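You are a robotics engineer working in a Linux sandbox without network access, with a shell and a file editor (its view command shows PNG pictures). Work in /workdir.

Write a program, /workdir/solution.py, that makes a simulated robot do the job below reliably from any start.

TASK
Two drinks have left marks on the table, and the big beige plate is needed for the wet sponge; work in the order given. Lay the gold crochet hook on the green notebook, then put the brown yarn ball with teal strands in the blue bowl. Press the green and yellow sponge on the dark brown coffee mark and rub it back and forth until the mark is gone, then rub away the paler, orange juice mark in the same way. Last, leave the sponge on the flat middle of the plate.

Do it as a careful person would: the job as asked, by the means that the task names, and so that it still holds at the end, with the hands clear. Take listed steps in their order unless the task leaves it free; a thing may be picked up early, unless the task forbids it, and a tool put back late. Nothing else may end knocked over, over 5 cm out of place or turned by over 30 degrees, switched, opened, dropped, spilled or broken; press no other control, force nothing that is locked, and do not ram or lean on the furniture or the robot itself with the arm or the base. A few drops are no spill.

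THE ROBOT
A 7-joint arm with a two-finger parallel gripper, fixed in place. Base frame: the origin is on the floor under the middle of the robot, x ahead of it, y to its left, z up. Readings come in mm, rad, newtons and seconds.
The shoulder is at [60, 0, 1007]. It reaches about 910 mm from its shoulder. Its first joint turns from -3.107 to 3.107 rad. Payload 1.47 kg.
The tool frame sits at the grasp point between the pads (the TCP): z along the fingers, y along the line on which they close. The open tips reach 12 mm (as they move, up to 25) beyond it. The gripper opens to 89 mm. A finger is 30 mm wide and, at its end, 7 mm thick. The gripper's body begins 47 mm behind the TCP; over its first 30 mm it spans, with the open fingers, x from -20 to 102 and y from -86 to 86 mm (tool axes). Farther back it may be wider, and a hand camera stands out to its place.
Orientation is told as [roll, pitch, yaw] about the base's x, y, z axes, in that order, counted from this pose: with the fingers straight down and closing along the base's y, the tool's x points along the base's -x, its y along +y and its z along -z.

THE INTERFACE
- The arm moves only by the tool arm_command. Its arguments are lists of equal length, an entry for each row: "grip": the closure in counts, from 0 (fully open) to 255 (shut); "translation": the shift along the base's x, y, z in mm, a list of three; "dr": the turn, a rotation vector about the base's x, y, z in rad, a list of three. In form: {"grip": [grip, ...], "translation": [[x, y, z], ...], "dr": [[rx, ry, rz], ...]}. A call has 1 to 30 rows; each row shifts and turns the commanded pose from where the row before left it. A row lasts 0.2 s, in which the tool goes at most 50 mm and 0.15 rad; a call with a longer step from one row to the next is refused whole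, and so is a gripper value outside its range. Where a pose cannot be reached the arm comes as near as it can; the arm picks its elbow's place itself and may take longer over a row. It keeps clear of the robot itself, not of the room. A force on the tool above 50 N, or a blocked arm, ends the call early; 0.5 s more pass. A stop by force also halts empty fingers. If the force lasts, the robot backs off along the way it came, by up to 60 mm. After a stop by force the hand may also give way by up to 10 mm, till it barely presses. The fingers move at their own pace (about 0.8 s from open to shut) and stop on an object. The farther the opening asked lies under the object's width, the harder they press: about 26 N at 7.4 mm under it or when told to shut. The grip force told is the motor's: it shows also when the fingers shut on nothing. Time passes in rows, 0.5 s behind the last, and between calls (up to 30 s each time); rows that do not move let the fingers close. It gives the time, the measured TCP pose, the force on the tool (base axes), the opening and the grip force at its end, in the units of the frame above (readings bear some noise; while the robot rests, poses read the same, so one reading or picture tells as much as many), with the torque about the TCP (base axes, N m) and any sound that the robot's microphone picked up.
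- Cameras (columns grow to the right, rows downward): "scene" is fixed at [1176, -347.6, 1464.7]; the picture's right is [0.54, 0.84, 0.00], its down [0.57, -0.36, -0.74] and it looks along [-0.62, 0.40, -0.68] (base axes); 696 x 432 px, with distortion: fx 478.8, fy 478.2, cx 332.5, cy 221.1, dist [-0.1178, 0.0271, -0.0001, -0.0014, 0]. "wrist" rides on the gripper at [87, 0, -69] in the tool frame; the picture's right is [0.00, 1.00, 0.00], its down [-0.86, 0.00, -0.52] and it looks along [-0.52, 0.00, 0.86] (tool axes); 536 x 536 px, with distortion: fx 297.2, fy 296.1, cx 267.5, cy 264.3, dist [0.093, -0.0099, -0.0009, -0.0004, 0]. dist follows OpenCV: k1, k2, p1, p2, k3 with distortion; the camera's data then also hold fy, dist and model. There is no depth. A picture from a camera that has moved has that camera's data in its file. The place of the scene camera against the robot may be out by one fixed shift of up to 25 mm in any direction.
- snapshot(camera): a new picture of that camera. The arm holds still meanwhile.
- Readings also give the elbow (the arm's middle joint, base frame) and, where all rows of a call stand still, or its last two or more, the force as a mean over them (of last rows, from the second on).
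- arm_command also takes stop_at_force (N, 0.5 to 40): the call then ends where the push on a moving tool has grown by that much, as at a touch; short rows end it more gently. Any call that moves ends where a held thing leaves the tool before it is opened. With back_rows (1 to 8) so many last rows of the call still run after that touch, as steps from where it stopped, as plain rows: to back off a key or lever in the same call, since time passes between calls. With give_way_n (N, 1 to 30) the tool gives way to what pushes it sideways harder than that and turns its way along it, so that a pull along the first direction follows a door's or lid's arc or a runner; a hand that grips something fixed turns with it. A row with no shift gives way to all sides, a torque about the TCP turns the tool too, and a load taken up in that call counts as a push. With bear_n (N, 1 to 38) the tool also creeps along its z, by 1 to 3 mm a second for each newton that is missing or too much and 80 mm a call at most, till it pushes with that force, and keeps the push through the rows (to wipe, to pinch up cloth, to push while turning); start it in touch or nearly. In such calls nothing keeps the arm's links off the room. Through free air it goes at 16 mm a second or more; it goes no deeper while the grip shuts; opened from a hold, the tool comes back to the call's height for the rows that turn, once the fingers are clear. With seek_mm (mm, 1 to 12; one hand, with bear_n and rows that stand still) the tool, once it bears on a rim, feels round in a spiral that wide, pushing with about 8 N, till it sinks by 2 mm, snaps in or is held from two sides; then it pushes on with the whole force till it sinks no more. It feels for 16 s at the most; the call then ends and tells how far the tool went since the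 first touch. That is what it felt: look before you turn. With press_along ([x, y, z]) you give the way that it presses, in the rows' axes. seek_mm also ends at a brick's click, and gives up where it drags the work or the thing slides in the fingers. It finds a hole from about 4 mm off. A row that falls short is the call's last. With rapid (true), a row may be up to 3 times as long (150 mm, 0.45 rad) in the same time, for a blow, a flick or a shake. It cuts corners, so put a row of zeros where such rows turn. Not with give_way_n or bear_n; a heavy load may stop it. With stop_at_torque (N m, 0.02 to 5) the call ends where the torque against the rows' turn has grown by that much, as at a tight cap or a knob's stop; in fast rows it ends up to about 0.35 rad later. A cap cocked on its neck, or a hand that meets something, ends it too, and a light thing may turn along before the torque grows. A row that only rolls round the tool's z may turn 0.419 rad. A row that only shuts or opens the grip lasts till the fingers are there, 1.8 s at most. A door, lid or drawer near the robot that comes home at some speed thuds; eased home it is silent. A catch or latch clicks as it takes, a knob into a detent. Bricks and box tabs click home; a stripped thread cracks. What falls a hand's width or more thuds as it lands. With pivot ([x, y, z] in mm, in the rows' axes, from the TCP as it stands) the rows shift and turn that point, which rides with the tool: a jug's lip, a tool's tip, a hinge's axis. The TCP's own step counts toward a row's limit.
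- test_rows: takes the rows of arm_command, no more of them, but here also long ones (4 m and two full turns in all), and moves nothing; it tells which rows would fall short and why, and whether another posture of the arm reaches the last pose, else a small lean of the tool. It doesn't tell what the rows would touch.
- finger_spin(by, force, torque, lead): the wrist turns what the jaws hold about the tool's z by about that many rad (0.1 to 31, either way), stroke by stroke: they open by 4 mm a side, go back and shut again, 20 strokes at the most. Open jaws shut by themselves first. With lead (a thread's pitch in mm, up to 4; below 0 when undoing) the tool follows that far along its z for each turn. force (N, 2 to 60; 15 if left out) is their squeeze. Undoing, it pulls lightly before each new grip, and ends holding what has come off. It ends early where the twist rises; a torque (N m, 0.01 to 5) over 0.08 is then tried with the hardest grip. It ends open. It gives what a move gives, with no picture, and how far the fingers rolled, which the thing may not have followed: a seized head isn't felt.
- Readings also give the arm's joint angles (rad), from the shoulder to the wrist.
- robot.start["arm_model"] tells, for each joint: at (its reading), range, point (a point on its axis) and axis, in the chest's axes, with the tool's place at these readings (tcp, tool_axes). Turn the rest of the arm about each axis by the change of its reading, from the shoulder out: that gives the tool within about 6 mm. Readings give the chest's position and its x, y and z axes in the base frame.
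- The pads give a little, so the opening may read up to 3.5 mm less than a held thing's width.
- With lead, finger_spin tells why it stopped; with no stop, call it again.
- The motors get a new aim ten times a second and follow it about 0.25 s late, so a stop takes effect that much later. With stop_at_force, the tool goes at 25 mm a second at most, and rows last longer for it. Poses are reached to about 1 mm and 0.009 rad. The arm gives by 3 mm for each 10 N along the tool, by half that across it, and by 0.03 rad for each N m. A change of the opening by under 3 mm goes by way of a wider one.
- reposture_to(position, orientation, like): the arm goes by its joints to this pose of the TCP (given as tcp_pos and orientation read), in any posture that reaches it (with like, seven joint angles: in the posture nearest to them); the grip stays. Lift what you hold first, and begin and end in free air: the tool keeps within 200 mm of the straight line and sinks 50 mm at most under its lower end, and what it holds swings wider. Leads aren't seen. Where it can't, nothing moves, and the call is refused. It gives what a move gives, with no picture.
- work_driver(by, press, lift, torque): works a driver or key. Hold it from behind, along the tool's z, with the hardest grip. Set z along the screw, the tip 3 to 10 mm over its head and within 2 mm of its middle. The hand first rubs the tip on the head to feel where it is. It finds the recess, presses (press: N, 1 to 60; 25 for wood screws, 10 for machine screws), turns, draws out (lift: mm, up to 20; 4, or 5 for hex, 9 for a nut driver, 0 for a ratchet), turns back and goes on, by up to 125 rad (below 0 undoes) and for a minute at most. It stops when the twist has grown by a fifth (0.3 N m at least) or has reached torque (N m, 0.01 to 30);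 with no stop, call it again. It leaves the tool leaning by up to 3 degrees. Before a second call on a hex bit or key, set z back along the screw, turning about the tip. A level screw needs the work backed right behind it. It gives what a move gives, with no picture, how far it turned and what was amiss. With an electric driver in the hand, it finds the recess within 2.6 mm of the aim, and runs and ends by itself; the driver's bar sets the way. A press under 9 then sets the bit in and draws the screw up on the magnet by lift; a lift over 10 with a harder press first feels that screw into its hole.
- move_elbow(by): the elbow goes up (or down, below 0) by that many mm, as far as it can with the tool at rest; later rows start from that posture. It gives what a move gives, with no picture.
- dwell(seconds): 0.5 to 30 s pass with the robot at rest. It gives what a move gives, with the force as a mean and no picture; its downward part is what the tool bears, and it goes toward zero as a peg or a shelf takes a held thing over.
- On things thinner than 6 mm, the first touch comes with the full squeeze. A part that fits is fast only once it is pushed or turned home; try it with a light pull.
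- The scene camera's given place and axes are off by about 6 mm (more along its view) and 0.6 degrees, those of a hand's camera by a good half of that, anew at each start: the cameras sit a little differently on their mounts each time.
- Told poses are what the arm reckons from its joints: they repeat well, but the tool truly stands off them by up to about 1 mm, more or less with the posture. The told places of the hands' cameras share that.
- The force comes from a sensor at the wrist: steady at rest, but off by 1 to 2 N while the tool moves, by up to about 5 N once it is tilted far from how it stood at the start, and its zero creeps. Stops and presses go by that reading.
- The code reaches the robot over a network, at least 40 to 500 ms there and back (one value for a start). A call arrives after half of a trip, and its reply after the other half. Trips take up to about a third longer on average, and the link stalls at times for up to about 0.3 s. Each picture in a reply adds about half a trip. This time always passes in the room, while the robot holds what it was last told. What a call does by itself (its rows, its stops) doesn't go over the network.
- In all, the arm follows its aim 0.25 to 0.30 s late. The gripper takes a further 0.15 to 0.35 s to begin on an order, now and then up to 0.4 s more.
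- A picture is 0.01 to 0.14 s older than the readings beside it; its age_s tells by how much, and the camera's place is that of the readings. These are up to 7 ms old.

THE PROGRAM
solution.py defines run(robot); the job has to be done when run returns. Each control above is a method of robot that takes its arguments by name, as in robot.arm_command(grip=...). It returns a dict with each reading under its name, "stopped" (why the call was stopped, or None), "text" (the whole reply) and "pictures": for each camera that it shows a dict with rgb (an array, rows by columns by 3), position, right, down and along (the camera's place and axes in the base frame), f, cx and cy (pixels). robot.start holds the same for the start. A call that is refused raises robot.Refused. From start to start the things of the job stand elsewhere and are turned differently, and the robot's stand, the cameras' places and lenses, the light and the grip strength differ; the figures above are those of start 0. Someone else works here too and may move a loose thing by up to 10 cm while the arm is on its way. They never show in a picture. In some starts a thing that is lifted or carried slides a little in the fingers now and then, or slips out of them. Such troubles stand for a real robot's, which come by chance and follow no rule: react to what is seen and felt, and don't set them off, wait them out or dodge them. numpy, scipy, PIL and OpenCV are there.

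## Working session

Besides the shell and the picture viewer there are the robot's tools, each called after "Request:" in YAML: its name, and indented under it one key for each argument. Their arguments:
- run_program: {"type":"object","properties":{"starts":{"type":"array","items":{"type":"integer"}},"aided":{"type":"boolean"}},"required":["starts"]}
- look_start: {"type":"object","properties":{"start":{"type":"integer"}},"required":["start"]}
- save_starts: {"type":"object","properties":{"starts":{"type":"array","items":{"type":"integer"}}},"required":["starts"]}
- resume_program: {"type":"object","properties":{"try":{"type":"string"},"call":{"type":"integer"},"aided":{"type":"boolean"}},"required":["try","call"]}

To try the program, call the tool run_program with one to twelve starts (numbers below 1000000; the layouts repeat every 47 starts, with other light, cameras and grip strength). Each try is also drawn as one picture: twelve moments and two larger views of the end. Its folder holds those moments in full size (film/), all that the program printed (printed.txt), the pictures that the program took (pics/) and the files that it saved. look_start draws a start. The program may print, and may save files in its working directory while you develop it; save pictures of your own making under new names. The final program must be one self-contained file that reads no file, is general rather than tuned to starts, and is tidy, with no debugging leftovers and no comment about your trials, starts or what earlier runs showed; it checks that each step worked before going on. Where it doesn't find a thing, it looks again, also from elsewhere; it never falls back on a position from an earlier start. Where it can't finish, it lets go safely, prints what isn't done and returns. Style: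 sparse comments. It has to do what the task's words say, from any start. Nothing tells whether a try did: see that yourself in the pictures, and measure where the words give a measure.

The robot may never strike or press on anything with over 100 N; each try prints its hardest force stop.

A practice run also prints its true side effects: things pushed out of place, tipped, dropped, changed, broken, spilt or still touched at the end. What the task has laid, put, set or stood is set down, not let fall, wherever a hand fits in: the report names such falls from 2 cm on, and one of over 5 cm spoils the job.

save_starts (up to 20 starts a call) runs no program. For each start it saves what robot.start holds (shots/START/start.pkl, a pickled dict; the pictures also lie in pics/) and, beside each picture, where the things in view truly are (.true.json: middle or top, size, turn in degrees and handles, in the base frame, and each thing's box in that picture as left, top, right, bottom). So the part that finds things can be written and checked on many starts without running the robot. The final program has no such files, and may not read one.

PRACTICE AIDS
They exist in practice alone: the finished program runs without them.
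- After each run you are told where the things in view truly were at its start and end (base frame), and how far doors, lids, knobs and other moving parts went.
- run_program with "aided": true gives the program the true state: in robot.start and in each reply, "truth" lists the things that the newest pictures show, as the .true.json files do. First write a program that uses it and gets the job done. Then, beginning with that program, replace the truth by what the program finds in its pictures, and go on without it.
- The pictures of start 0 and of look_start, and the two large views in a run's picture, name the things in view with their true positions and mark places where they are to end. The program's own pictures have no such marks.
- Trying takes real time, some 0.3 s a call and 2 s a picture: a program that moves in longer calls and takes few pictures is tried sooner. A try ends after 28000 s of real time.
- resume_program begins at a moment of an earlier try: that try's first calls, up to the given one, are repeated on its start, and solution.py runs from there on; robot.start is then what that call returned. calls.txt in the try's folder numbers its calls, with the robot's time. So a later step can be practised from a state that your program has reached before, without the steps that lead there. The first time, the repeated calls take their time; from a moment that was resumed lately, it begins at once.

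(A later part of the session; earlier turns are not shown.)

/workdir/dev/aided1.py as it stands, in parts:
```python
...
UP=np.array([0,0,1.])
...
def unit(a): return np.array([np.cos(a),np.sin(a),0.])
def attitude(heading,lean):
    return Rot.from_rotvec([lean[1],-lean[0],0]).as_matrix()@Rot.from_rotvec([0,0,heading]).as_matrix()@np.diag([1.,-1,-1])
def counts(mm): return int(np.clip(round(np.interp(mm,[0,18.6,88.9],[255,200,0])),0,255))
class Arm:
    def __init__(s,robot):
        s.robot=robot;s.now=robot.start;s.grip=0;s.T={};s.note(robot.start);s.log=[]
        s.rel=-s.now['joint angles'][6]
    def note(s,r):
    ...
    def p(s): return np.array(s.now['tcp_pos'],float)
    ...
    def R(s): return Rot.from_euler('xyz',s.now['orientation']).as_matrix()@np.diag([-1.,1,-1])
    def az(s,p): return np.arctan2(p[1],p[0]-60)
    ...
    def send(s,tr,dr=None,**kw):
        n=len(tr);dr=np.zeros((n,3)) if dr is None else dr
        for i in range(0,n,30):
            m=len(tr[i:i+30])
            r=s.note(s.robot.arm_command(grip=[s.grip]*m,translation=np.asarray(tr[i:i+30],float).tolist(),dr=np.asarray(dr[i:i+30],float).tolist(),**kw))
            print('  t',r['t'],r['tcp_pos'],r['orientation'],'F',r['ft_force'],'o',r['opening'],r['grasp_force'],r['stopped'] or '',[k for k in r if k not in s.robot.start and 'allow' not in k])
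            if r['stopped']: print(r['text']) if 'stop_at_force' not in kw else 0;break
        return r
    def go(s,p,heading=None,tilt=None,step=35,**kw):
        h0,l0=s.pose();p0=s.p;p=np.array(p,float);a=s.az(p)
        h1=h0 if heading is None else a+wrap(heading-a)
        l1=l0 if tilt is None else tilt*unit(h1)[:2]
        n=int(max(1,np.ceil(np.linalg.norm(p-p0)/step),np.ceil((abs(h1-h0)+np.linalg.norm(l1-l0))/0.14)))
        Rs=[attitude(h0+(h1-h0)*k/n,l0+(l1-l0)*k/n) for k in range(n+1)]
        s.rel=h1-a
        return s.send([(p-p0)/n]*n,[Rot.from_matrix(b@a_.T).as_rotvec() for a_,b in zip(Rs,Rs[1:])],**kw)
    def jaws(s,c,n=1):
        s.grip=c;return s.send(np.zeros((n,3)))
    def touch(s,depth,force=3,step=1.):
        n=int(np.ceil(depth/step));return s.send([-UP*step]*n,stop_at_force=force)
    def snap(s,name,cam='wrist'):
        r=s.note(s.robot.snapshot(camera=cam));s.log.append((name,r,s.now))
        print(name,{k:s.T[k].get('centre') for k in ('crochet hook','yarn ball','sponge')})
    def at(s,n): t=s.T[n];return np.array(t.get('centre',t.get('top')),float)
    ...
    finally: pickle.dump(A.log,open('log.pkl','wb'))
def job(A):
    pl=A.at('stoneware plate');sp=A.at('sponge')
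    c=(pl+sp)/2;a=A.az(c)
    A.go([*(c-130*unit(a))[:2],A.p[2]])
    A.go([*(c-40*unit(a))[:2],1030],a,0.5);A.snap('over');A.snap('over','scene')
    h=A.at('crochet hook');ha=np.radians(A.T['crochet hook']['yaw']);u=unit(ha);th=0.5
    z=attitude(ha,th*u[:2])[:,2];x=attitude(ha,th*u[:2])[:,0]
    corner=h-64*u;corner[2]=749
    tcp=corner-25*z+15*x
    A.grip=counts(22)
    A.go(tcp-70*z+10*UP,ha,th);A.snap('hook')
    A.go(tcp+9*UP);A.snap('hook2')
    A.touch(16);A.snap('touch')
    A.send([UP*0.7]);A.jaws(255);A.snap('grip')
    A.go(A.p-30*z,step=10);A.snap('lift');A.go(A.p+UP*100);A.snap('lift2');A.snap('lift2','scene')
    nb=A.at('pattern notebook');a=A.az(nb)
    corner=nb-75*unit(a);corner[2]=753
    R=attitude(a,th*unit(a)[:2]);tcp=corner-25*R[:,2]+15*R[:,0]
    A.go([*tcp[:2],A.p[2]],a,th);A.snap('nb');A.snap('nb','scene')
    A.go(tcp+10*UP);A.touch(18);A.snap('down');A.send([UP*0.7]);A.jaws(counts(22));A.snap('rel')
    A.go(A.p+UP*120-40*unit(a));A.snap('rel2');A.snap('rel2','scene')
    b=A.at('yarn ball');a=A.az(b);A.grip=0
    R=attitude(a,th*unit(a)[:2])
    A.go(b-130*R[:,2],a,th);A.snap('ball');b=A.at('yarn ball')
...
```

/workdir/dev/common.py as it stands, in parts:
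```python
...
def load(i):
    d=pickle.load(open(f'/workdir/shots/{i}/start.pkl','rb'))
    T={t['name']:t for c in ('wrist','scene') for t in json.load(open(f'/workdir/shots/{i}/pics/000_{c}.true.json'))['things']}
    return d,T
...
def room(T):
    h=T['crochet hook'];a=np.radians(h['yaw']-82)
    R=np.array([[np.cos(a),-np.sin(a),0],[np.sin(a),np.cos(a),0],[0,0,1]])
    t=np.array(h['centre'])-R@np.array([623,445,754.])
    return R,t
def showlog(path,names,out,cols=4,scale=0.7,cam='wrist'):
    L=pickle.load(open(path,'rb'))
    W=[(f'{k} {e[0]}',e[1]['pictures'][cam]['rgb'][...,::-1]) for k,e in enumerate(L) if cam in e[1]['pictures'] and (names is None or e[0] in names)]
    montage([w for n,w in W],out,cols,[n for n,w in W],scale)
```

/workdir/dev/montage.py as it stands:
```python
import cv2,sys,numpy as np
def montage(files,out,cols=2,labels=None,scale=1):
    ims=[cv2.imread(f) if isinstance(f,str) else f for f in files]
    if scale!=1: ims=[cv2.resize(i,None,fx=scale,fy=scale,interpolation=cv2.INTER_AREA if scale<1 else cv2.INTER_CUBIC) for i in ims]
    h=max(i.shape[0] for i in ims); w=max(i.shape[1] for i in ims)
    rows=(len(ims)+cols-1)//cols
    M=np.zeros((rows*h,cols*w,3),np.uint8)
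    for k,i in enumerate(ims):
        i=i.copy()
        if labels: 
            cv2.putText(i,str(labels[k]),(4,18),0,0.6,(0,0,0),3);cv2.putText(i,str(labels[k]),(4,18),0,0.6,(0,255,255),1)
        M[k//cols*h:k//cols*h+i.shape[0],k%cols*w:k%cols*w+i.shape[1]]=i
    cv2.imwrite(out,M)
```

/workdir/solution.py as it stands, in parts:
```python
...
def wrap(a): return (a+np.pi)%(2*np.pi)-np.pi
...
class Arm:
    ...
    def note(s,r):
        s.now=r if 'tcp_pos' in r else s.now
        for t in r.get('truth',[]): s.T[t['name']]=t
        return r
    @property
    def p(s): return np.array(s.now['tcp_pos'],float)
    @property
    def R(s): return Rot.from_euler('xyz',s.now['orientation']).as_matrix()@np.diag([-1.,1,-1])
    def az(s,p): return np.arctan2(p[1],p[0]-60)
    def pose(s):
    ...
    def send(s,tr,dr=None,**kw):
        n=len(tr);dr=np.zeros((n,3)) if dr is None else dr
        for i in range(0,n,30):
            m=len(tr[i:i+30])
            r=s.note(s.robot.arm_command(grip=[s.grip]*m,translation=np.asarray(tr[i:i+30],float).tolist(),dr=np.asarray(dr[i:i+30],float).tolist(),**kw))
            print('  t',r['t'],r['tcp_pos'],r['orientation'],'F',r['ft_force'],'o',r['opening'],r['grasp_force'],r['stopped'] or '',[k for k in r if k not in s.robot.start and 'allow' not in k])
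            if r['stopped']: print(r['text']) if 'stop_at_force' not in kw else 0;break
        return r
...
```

View /workdir/viz/a.png

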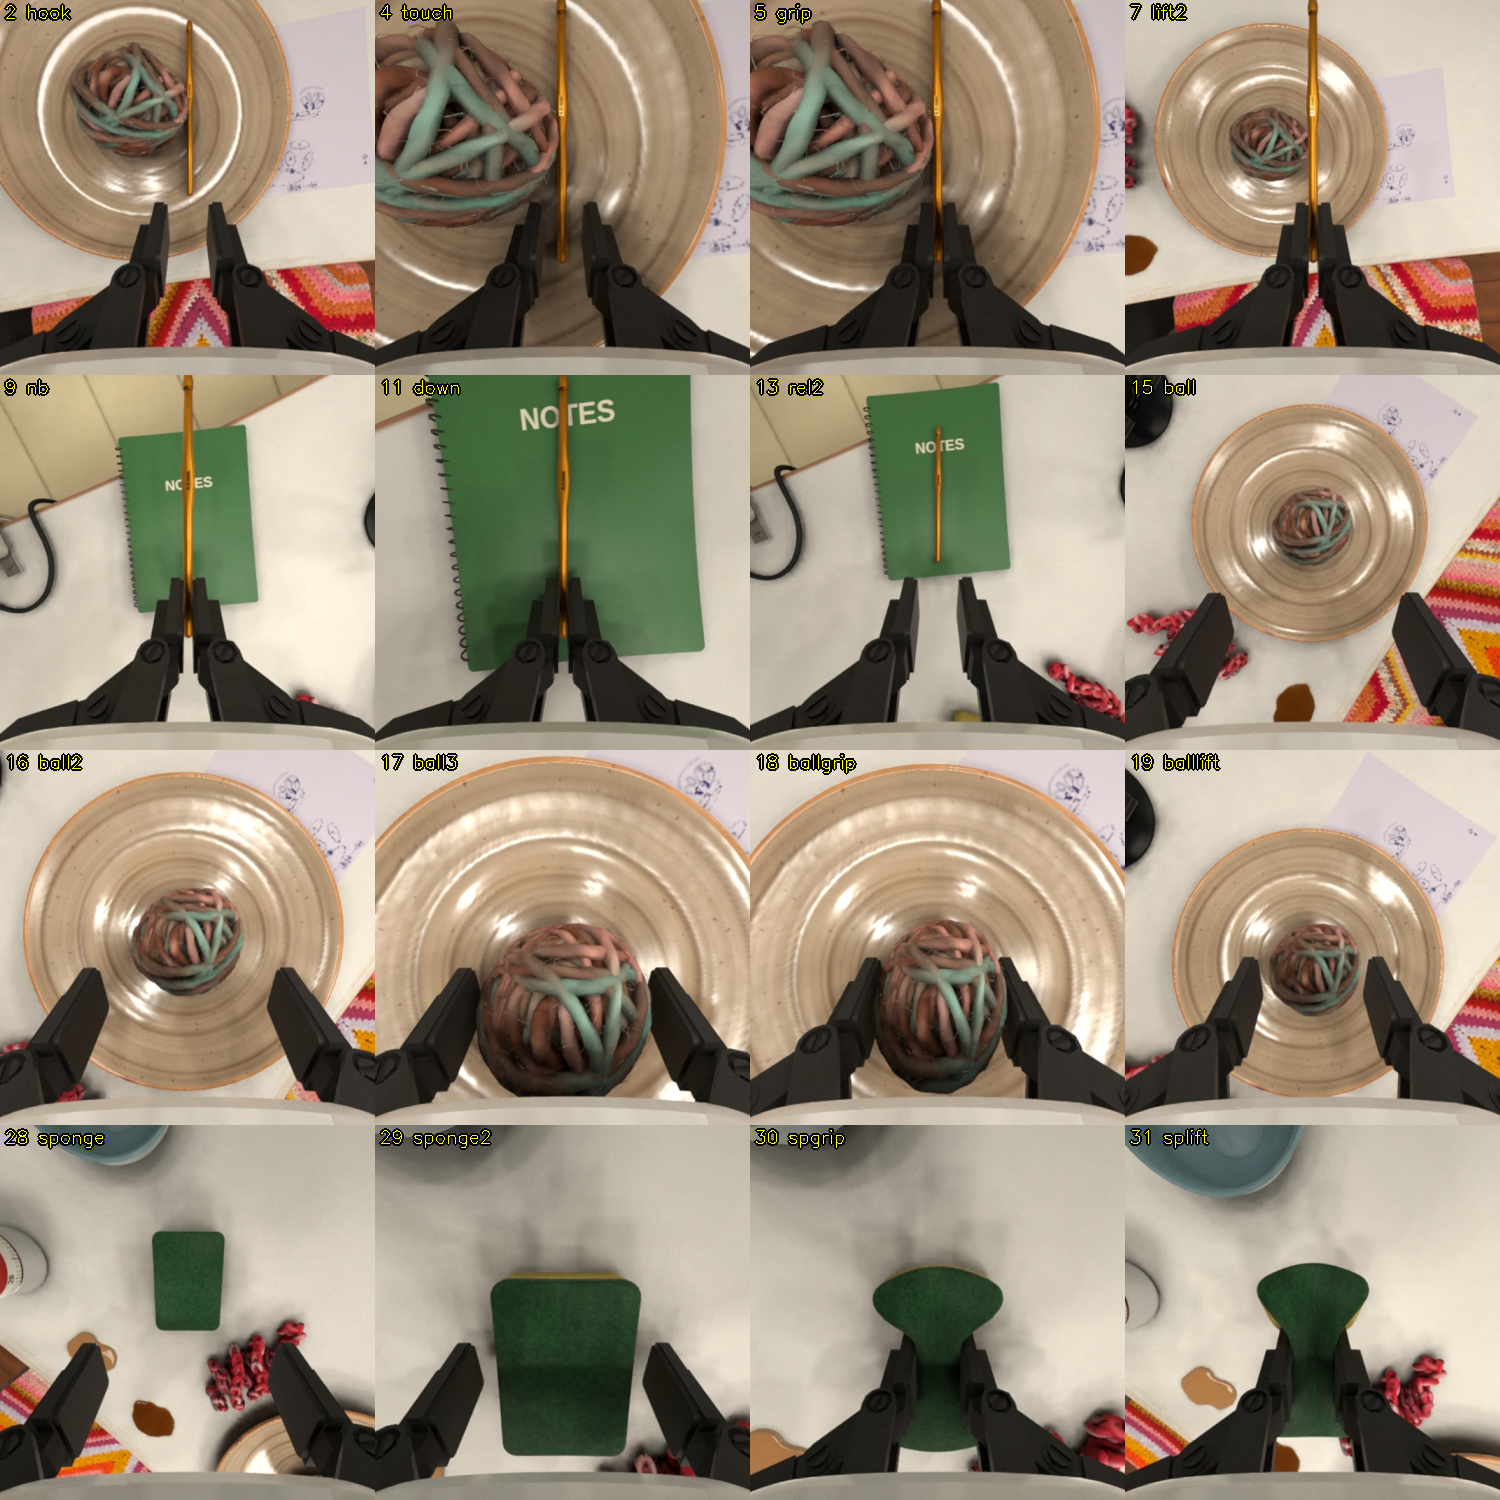

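View /workdir/viz/b.png

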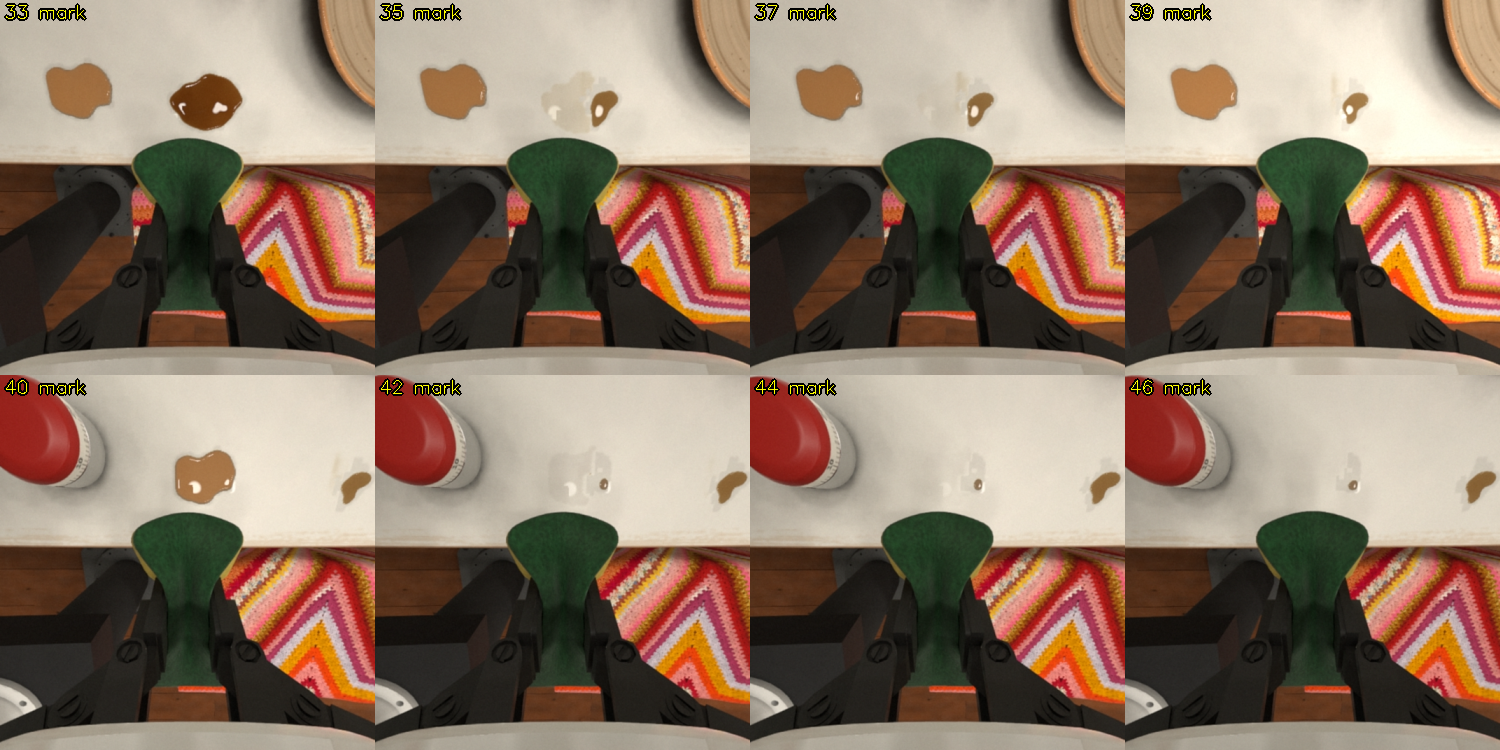

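```bash
cd /workdir; sed -n 28,44p runs/005_start1/calls.txt; python3 - <<'E'
s=open('dev/aided1.py').read()
s=s[:s.index('def job')]+'''def job(A):
    b=A.at('yarn ball');a=A.az(b);th=0.5;R=attitude(a,th*unit(a)[:2]);A.rel=0
    A.go(b-60*R[:,2]);A.snap('ball2');A.go(b-4*R[:,2],step=12)
    for w in (76,72,68,64,60,55,50,45):
        A.jaws(counts(w),2)
    A.snap('grip')
    for k in range(3):
        A.go(A.p+UP*10,step=5);A.snap('lift')
    A.go(A.p+UP*50,step=10);A.snap('lift');A.snap('lift','scene')
    bo=A.at('bead bowl');a=A.az(bo);bo[2]=747+39;R=attitude(a,th*unit(a)[:2])
    A.go([*(bo-60*unit(a))[:2],A.p[2]],a,th);A.snap('bowl');A.snap('bowl','scene')
    A.go(bo-4*R[:,2]+60*UP);A.snap('bowl2');A.go(bo-4*R[:,2]+20*UP);A.touch(28,2);A.snap('bowl3')
    for w in (60,70,80):
        A.jaws(counts(w),2)
    A.snap('bowlrel');A.go(A.p+100*UP,step=15);A.snap('bowlrel2');A.snap('bowlrel2','scene')
'''
s=s.replace("s.log=[]\n","s.log=[];s.snap('x','scene');s.snap('x')\n").replace("print(name,{k:s.T[k].get('centre') for k in ('crochet hook','yarn ball','sponge')})","print(name,{k:s.T.get(k,{}).get('centre') for k in ('yarn ball','sponge')})").replace("if r['stopped']: print(r['text']) if 'stop_at_force' not in kw else 0;break","if r['stopped']: break")
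open('solution.py','w').write(s);open('dev/exp_base.py','w').write(s[:s.index('def job')])
E
```

```text
28 36.5 s arm_command
29 36.7 s snapshot
30 37.0 s snapshot
31 40.0 s arm_command
32 40.2 s snapshot
33 41.6 s arm_command
34 41.9 s snapshot
35 43.7 s arm_command
36 43.8 s snapshot
37 45.5 s arm_command
38 45.6 s snapshot
39 47.2 s arm_command
40 47.4 s snapshot
41 47.7 s snapshot
42 51.3 s arm_command
43 51.5 s snapshot
44 51.8 s snapshot
```

Request:
resume_program:
  try: "runs/005_start1"
  call: 31
  aided: true

```text
start 1: the program ran to its end; ended at 89 s after 38 calls; force stops 0; side effects: bead bowl was pushed out of place; yarn plate is still touched; bead bowl is still touched; picture: runs/006_start1/film.png
truly, at the start (base frame, mm): crochet hook middle [445.0, -623.0, 754.0], turned -8.0 degrees; pattern notebook middle [809.0, -340.0, 746.0], turned -109.0 degrees; yarn ball middle [445.0, -581.0, 788.0], turned -90.0 degrees; bead bowl top [543.0, -113.0, 747.0], turned -138.0 degrees; sponge middle [495.0, -264.0, 756.0]; short crochet spiral middle [492.0, -390.0, 761.0], turned -90.0 degrees; stoneware plate middle [447.0, -579.0, 753.0], turned -90.0 degrees; dial middle [370.0, -140.0, 788.0], turned to 0.0 degrees (shut 0.0, open 355.0)
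truly, at the end (base frame, mm): crochet hook middle [799.0, -335.0, 756.0], turned -24.0 degrees; pattern notebook middle [809.0, -340.0, 746.0], turned -109.0 degrees; yarn ball middle [549.0, -113.0, 888.0], turned -46.0 degrees; sponge middle [495.0, -264.0, 756.0]; stoneware plate top [447.0, -579.0, 749.0], turned -90.0 degrees; bead bowl middle [542.0, -112.0, 867.0], turned -139.0 degrees; dial middle [370.0, -140.0, 788.0], turned to 0.0 degrees (shut 0.0, open 355.0); kitchen timer middle [370.0, -140.0, 757.0], turned -90.0 degrees; box lid middle [375.0, 30.0, 837.0], turned -85.0 degrees; gift box middle [375.0, 30.0, 788.0], turned -85.0 degrees; desk lamp middle [661.0, 70.0, 968.0], turned -90.0 degrees; desk lamp switch middle [733.0, 23.0, 762.0], slid to -0.0 (shut 0.0, open 2.0); desk lamp plug middle [847.0, -80.0, 810.0], turned -90.0 degrees; short crochet spiral middle [492.0, -390.0, 761.0], turned -90.0 degrees
truly, parts that move: dial turns from 0 (shut) to 355 (open) degrees: 0 at the start, 0 to 0 on the way, 0 at the end; phone stand cradle turns from 0 (shut) to -50 (open) degrees: 0 at the start, 0 to 0 on the way, 0 at the end; phone stand arm turns from -35 (shut) to 15 (open) degrees: 0 at the start, 0 to 0 on the way, 0 at the end; phone stand swivel turns from -180 (shut) to 180 (open) degrees: -0 at the start, -0 to -0 on the way, -0 at the end; desk lamp switch slides from 0 (shut) to 2 (open) mm: -0 at the start, -0 to -0 on the way, -0 at the end
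n force']
  t 60.0 [444.3, -578.0, 792.6] [0.009, 0.501, 2.154] F [-0.3, 1.3, 4.4] o 53.2 9.4  ['mean force']
  t 62.0 [444.2, -578.0, 793.1] [0.007, 0.505, 2.157] F [-0.6, 1.4, 5.1] o 49.0 11.3  ['mean force']
grip {'yarn ball': [449.0, -587.0, 788.0], 'sponge': [495.0, -264.0, 756.0]}
  t 64.2 [442.9, -577.6, 798.2] [0.009, 0.499, 2.157] F [-0.1, -0.2, -1.0] o 48.6 10.8  []
lift {'yarn ball': [448.0, -586.0, 793.0], 'sponge': [495.0, -264.0, 756.0]}
  t 65.6 [443.4, -577.4, 808.0] [0.007, 0.499, 2.157] F [0.0, -0.4, -0.9] o 48.6 10.1  []
lift {'yarn ball': [448.0, -586.0, 803.0], 'sponge': [495.0, -264.0, 756.0]}
  t 67.0 [443.2, -577.4, 817.8] [0.008, 0.498, 2.157] F [-0.2, 0.0, -0.8] o 48.6 10.2  []
lift {'yarn ball': [448.0, -586.0, 812.0], 'sponge': [495.0, -264.0, 756.0]}
  t 68.9 [443.3, -577.8, 867.9] [0.008, 0.498, 2.157] F [-0.2, -0.2, -0.8] o 48.6 10.7  []
lift {'yarn ball': [448.0, -586.0, 863.0], 'sponge': [495.0, -264.0, 756.0]}
lift {'yarn ball': [448.0, -586.0, 863.0], 'sponge': [495.0, -264.0, 756.0]}
  t 73.1 [484.1, -98.1, 868.5] [-0.002, 0.497, 2.912] F [-0.2, 0.0, -1.6] o 48.6 10.4  []
bowl {'yarn ball': [494.0, -101.0, 863.0], 'sponge': [495.0, -264.0, 756.0]}
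bowl {'yarn ball': [494.0, -101.0, 863.0], 'sponge': [495.0, -264.0, 756.0]}
  t 75.0 [540.8, -112.9, 849.2] [0.0, 0.499, 2.912] F [-0.1, -0.3, -0.6] o 48.6 10.5  []
bowl2 {'yarn ball': [550.0, -115.0, 843.0], 'sponge': [495.0, -264.0, 756.0]}
  t 76.3 [540.9, -113.4, 809.8] [0.0, 0.499, 2.909] F [-0.4, -0.6, -1.1] o 48.6 10.6  []
  t 81.2 [541.7, -112.9, 791.2] [0.0, 0.499, 2.912] F [-0.2, -0.2, -0.8] o 48.6 10.1 stopped in row 20: the force on the tool changed by as much as was asked; the commanded pose now lies on the row's line, as far along as the tool got ['stopped in row 20']
bowl3 {'yarn ball': [551.0, -115.0, 786.0], 'sponge': [495.0, -264.0, 756.0]}
  t 82.9 [541.7, -112.9, 791.0] [0.0, 0.498, 2.911] F [-0.1, -0.2, -1.0] o 61.6 2.9  ['mean force']
  t 84.5 [541.5, -112.9, 791.0] [0.0, 0.499, 2.911] F [-0.1, -0.5, -0.6] o 70.7 0.6  ['mean force']
  t 86.0 [541.5, -112.8, 790.4] [0.0, 0.497, 2.911] F [-0.3, -0.4, -2.6] o 80.2 0.1  ['mean force']
bowlrel {'yarn ball': [549.0, -113.0, 788.0], 'sponge': [495.0, -264.0, 756.0]}
  t 88.4 [540.8, -112.2, 890.8] [0.0, 0.497, 2.911] F [-0.3, -0.4, -2.5] o 80.2 0.0  []
bowlrel2 {'yarn ball': [548.0, -113.0, 888.0], 'sponge': [495.0, -264.0, 756.0]}
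bowlrel2 {'yarn ball': [549.0, -113.0, 888.0], 'sponge': [495.0, -264.0, 756.0]}
```

```bash
cd /workdir; cut -c1-150 runs/006_start1/printed.txt | head -14; python3 - <<'E'
import sys; sys.path.insert(0,'/workdir/dev')
from common import *
showlog('runs/006_start1/log.pkl',['ball2','grip','bowl','bowl2','bowl3','bowlrel','bowlrel2','lift'],'viz/a.png',cols=4,scale=0.6)
a=cv2.imread('viz/a.png');L=pickle.load(open('runs/006_start1/log.pkl','rb'))
b=cv2.resize(L[-1][1]['pictures']['scene']['rgb'][20:180,250:410,::-1],(322,322),interpolation=cv2.INTER_CUBIC)
a[-322:,-322:]=b;cv2.imwrite('viz/a.png',a)
E
```

```text
x {'yarn ball': [445.0, -580.0, 788.0], 'sponge': [495.0, -264.0, 756.0]}
x {'yarn ball': [445.0, -580.0, 788.0], 'sponge': [495.0, -264.0, 756.0]}
  t 41.9 [428.5, -556.3, 840.4] [0.0, 0.499, 2.154] F [-0.4, -0.2, -0.7] o 88.9 0.0  []
ball2 {'yarn ball': [445.0, -580.0, 788.0], 'sponge': [495.0, -264.0, 756.0]}
  t 43.9 [444.4, -578.8, 791.2] [0.0, 0.499, 2.154] F [-0.3, 0.4, -0.6] o 88.9 0.2  []
  t 45.4 [444.3, -578.6, 791.7] [0.0, 0.499, 2.154] F [-0.2, 0.1, 0.3] o 76.0 0.8  ['mean force']
  t 46.9 [444.3, -578.2, 792.8] [0.0, 0.501, 2.154] F [-0.4, 0.3, 2.1] o 71.8 2.5  ['mean force']
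  t 49.2 [444.0, -577.7, 789.4] [0.005, 0.499, 2.155] F [-0.3, -0.3, 0.1] o 69.5 1.7 stopped in row 2: the held thing left the tool; the commanded pos
  t 52.1 [443.7, -578.4, 790.2] [0.009, 0.495, 2.157] F [-0.3, -0.2, -0.5] o 67.3 7.2 stopped in row 2: the held thing left the tool; the commanded po
  t 55.0 [443.9, -578.4, 791.8] [0.009, 0.501, 2.156] F [-0.1, 0.5, 2.2] o 63.5 8.3 stopped in row 2: the held thing left the tool; the commanded pose
  t 57.2 [443.9, -578.5, 792.9] [0.007, 0.501, 2.156] F [-0.8, 1.6, 3.0] o 57.8 5.5  ['mean force']
  t 60.0 [444.3, -578.0, 792.6] [0.009, 0.501, 2.154] F [-0.3, 1.3, 4.4] o 53.2 9.4  ['mean force']
  t 62.0 [444.2, -578.0, 793.1] [0.007, 0.505, 2.157] F [-0.6, 1.4, 5.1] o 49.0 11.3  ['mean force']
grip {'yarn ball': [449.0, -587.0, 788.0], 'sponge': [495.0, -264.0, 756.0]}
```

View /workdir/viz/a.png

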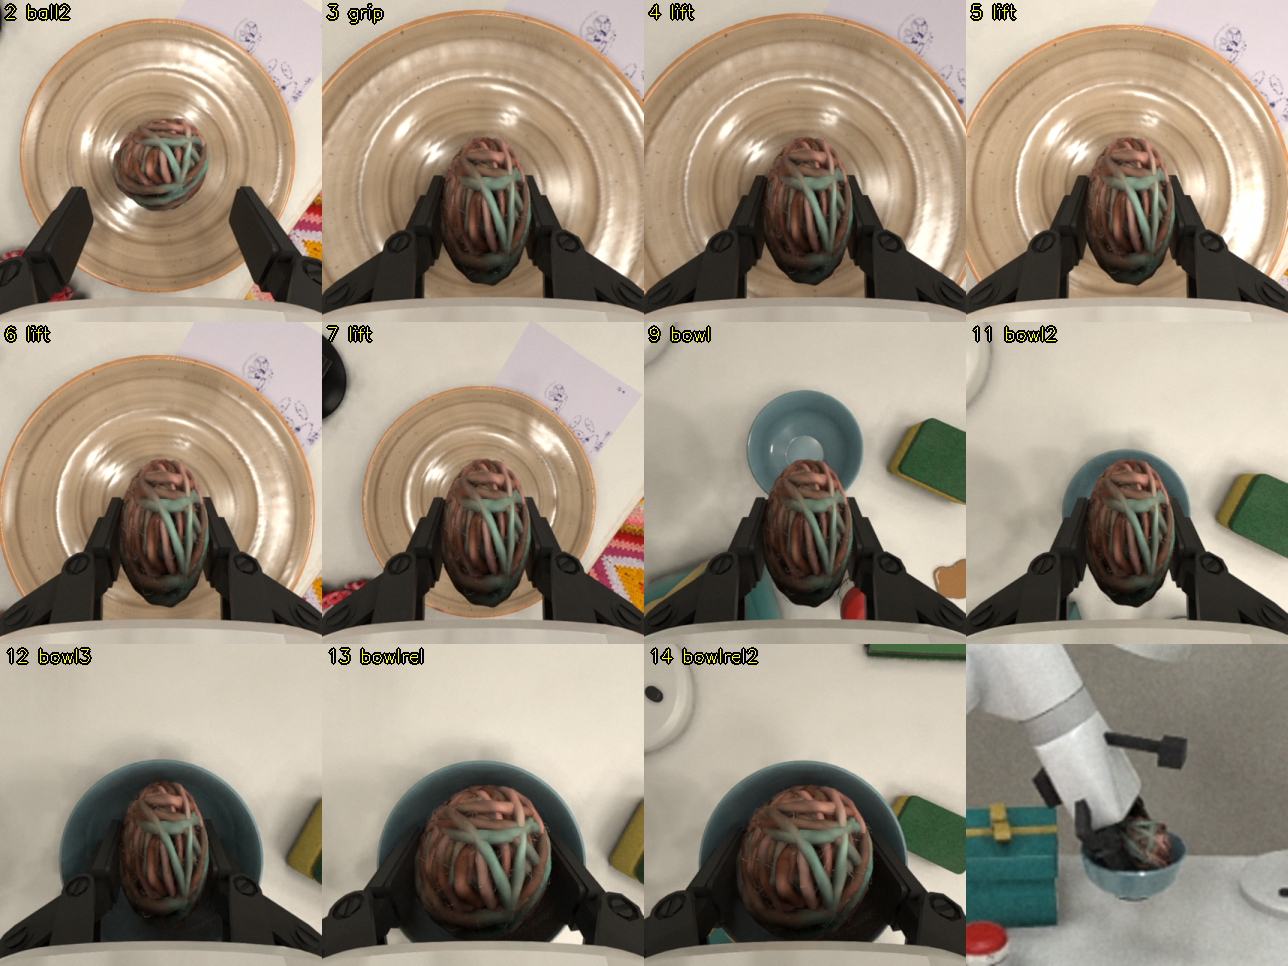

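```bash
cd /workdir; python3 - <<'E'
s=open('dev/exp_base.py').read()
s=s.replace("s.log=[];s.snap('x','scene');s.snap('x')\n","s.log=[('start',robot.start,robot.start)]\n")
s=s.replace("        for t in r.get('truth',[]): s.T[t['name']]=t\n","""        for t in r.get('truth',[]):
            o=s.T.get(t['name'])
            if o and t['name']!=getattr(s,'held',None):
                d=np.array(t.get('centre',t.get('top')))[:2]-o.get('centre',o.get('top'))[:2]
                if np.linalg.norm(d)>10: print('!!MOVED',t['name'],d,'tcp',s.now['tcp_pos'],s.now['t'])
            s.T[t['name']]=t
""")
s=s.replace("        print(name,{k:s.T.get(k,{}).get('centre') for k in ('yarn ball','sponge')})","        print(name,s.T.get(getattr(s,'held',None),{}).get('centre'))")
s=s.replace("if r['stopped']: break","if r['stopped']:\n                if 'changed by' not in r['stopped']: print('!!STOP',r['stopped'][:70],r['tcp_pos'],r['t'])\n                break")
s+='''
def look(A,p,h,name,heading=None):
    a=A.az(p) if heading is None else heading
    q=np.array([p[0],p[1],740+h-103])-(41+0.15*h)*unit(a)
    if A.p[2]<q[2]-20: A.go([*A.p[:2],max(min(q[2],900),A.p[2])])
    A.go(q,a,0.54);A.snap(name)
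def near(A,n):
    return np.linalg.norm(A.at(n)-A.p)<(85 if 'hook' in n else 40)
def job(A):
    A.held=None
    pl=A.at('stoneware plate') if 'stoneware plate' in A.T else A.at('yarn ball');sp=A.at('sponge')
    c=(pl+sp)/2;a=A.az(c)
    A.go([*(c-130*unit(a))[:2],A.p[2]])
    look(A,sp-60*unit(A.az(sp)),400,'over');A.snap('over','scene')
    look(A,pl,330,'plate')
    th=0.5
    for k in range(3):
        A.grip=counts(22)
        for j in range(3):
            h=A.at('crochet hook');ha=np.radians(A.T['crochet hook']['yaw'])
            if abs(wrap(ha-A.az(h)))>np.pi/2: ha+=np.pi
            u=unit(ha);R=attitude(ha,th*u[:2]);corner=h-64*u;corner[2]-=5;tcp=corner-25*R[:,2]+15*R[:,0]
            A.go(tcp+90*UP+10*u,ha,th);A.snap('hook');A.go(tcp-50*R[:,2]+8*UP);A.snap('hook2')
            if np.linalg.norm(A.at('crochet hook')-h)<4: break
        A.go(tcp+9*UP);A.touch(16);A.send([UP*0.7]);A.jaws(255);A.held='crochet hook'
        A.go(A.p-30*R[:,2],step=10);A.go(A.p+UP*100);A.snap('hooklift')
        nb=A.at('pattern notebook');a=A.az(nb)
        A.go([*(np.array([60,0,0])+620*unit(a))[:2],A.p[2]],a,th);A.snap('nb0');A.snap('nb0','scene')
        for j in range(3):
            nb=A.at('pattern notebook');a=A.az(nb);corner=nb-75*unit(a);corner[2]=753
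            R=attitude(a,th*unit(a)[:2]);tcp=corner-25*R[:,2]+15*R[:,0]
            A.go([*tcp[:2],A.p[2]],a,th);A.snap('nb');A.go(tcp+50*UP);A.snap('nb2')
            if np.linalg.norm(A.at('pattern notebook')-nb)<6: break
        if not near(A,'crochet hook'):
            print('!!LOST hook',A.at('crochet hook'));A.held=None;A.snap('lost','scene');look(A,A.at('crochet hook'),330,'lost');continue
        A.go(tcp+10*UP);A.touch(18);A.send([UP*0.7]);A.jaws(counts(22));A.snap('rel');A.held=None
        A.go(A.p+UP*130-20*unit(a));A.snap('hookdone');A.snap('hookdone','scene');break
    for k in range(3):
        A.grip=0;look(A,A.at('yarn ball'),300,'ball0');th=0.3
        for j in range(3):
            b=A.at('yarn ball');a=A.az(b);R=attitude(a,th*unit(a)[:2])
            A.go(b-110*R[:,2],a,th);A.snap('ball');A.go(b-65*R[:,2]);A.snap('ball2')
            if np.linalg.norm(A.at('yarn ball')-b)<3: break
        A.go(b-8*R[:,2],step=12);A.jaws(counts(35));A.held='yarn ball';A.jaws(counts(35),2);A.snap('ballgrip')
        A.go(A.p+UP*20,step=6);A.go(A.p+UP*70);A.snap('balllift')
        th=0.4
        for j in range(3):
            A.snap('bowl0','scene');bo=A.at('bead bowl') if 'bead bowl' in A.T else sp;a=A.az(bo);bo[2]=747+39;R=attitude(a,th*unit(a)[:2])
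            A.go([*(bo-75*unit(a))[:2],885],a,th);A.snap('bowl');A.go(bo-12*R[:,2]+70*UP);A.snap('bowl2')
            if np.linalg.norm((A.at('bead bowl')-bo)[:2])<3: break
        if not near(A,'yarn ball'):
            print('!!LOST ball',A.at('yarn ball'));A.held=None;A.snap('lost','scene');A.go([*A.p[:2],900]);continue
        A.go(bo-12*R[:,2]+20*UP);A.touch(28,2);A.snap('bowl3')
        A.jaws(counts(68));A.grip=counts(82);A.send([UP*4]*3+[UP*0]*2);A.snap('bowlrel')
        A.go(A.p-50*R[:,2],step=10);A.held=None;A.grip=0;look(A,bo,260,'balldone');A.snap('balldone','scene');break
    ra=np.radians(A.T['stoneware plate']['yaw']);room=lambda x,y:np.array([*(pl+(x-579)*unit(ra)+(y-447)*unit(ra+np.pi/2))[:2],0])
    hd=ra+np.pi/2;th=0.25
    todo=[room(373,330),room(255,337)]
    look(A,(todo[0]+todo[1])/2,300,'marks')
    for k in range(4):
        A.grip=0;look(A,A.at('sponge'),280,'sponge0')
        for j in range(3):
            sp=A.at('sponge');C=np.array(A.T['sponge']['corners'])[:,:2];e=[C[1]-C[0],C[2]-C[1]];e=max(e,key=np.linalg.norm);sa=np.arctan2(e[1],e[0]);a=A.az(sp)
            if abs(wrap(sa-a))>np.pi/2: sa+=np.pi
            R=attitude(sa,th*unit(sa)[:2]);tcp=np.array([sp[0],sp[1],773])-12*R[:,2]*[1,1,0]
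            A.go(tcp+110*UP-10*unit(sa),sa,th);A.snap('sponge');A.go(tcp+50*UP);A.snap('sponge2')
            if np.linalg.norm(A.at('sponge')-sp)<4: break
        A.go(tcp,step=12);A.jaws(counts(30));A.held='sponge';A.jaws(counts(30),2);A.snap('spgrip')
        A.go(A.p+UP*80);A.snap('splift')
        while todo and near(A,'sponge'):
            m=todo[0];lk=m-70*unit(hd)+UP*(tcp[2]+100);side=unit(hd+np.pi/2)
            A.go(lk,hd,th);A.snap('mark')
            if not near(A,'sponge'): break
            for k in range(2):
                A.go(m+UP*(tcp[2]+14)-3*unit(hd));A.touch(16,2)
                v=unit(hd)*20;w=side*14
                A.send([v,-v,-v,v,v+w,-v,-v,v,v,-v,-v,v,v-w,-v-w,-v,v,v,-v,-v,v,v,-v+w],bear_n=6)
                A.go(A.p+UP*30);A.go(lk);A.snap('mark')
            todo.pop(0)
        for j in range(3):
            pl2=A.at('stoneware plate');a=A.az(pl2)
            A.go([*(pl2-60*unit(a))[:2],tcp[2]+110],a,th);A.snap('plate2');A.go([*(pl2-5*unit(a))[:2],tcp[2]+60]);A.snap('plate3')
            if np.linalg.norm((A.at('stoneware plate')-pl2)[:2])<4: break
        if not near(A,'sponge'):
            print('!!LOST sponge',A.at('sponge'));A.held=None;A.snap('lost','scene');continue
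        A.go([*(pl2-5*unit(a))[:2],tcp[2]+24]);A.touch(18,2);A.jaws(0);A.go(A.p+60*UP-10*unit(a));look(A,pl2,300,'end');A.snap('end','scene');break
'''
open('solution.py','w').write(s);open('dev/aided2.py','w').write(s)
E
```

```text
(no output)
```

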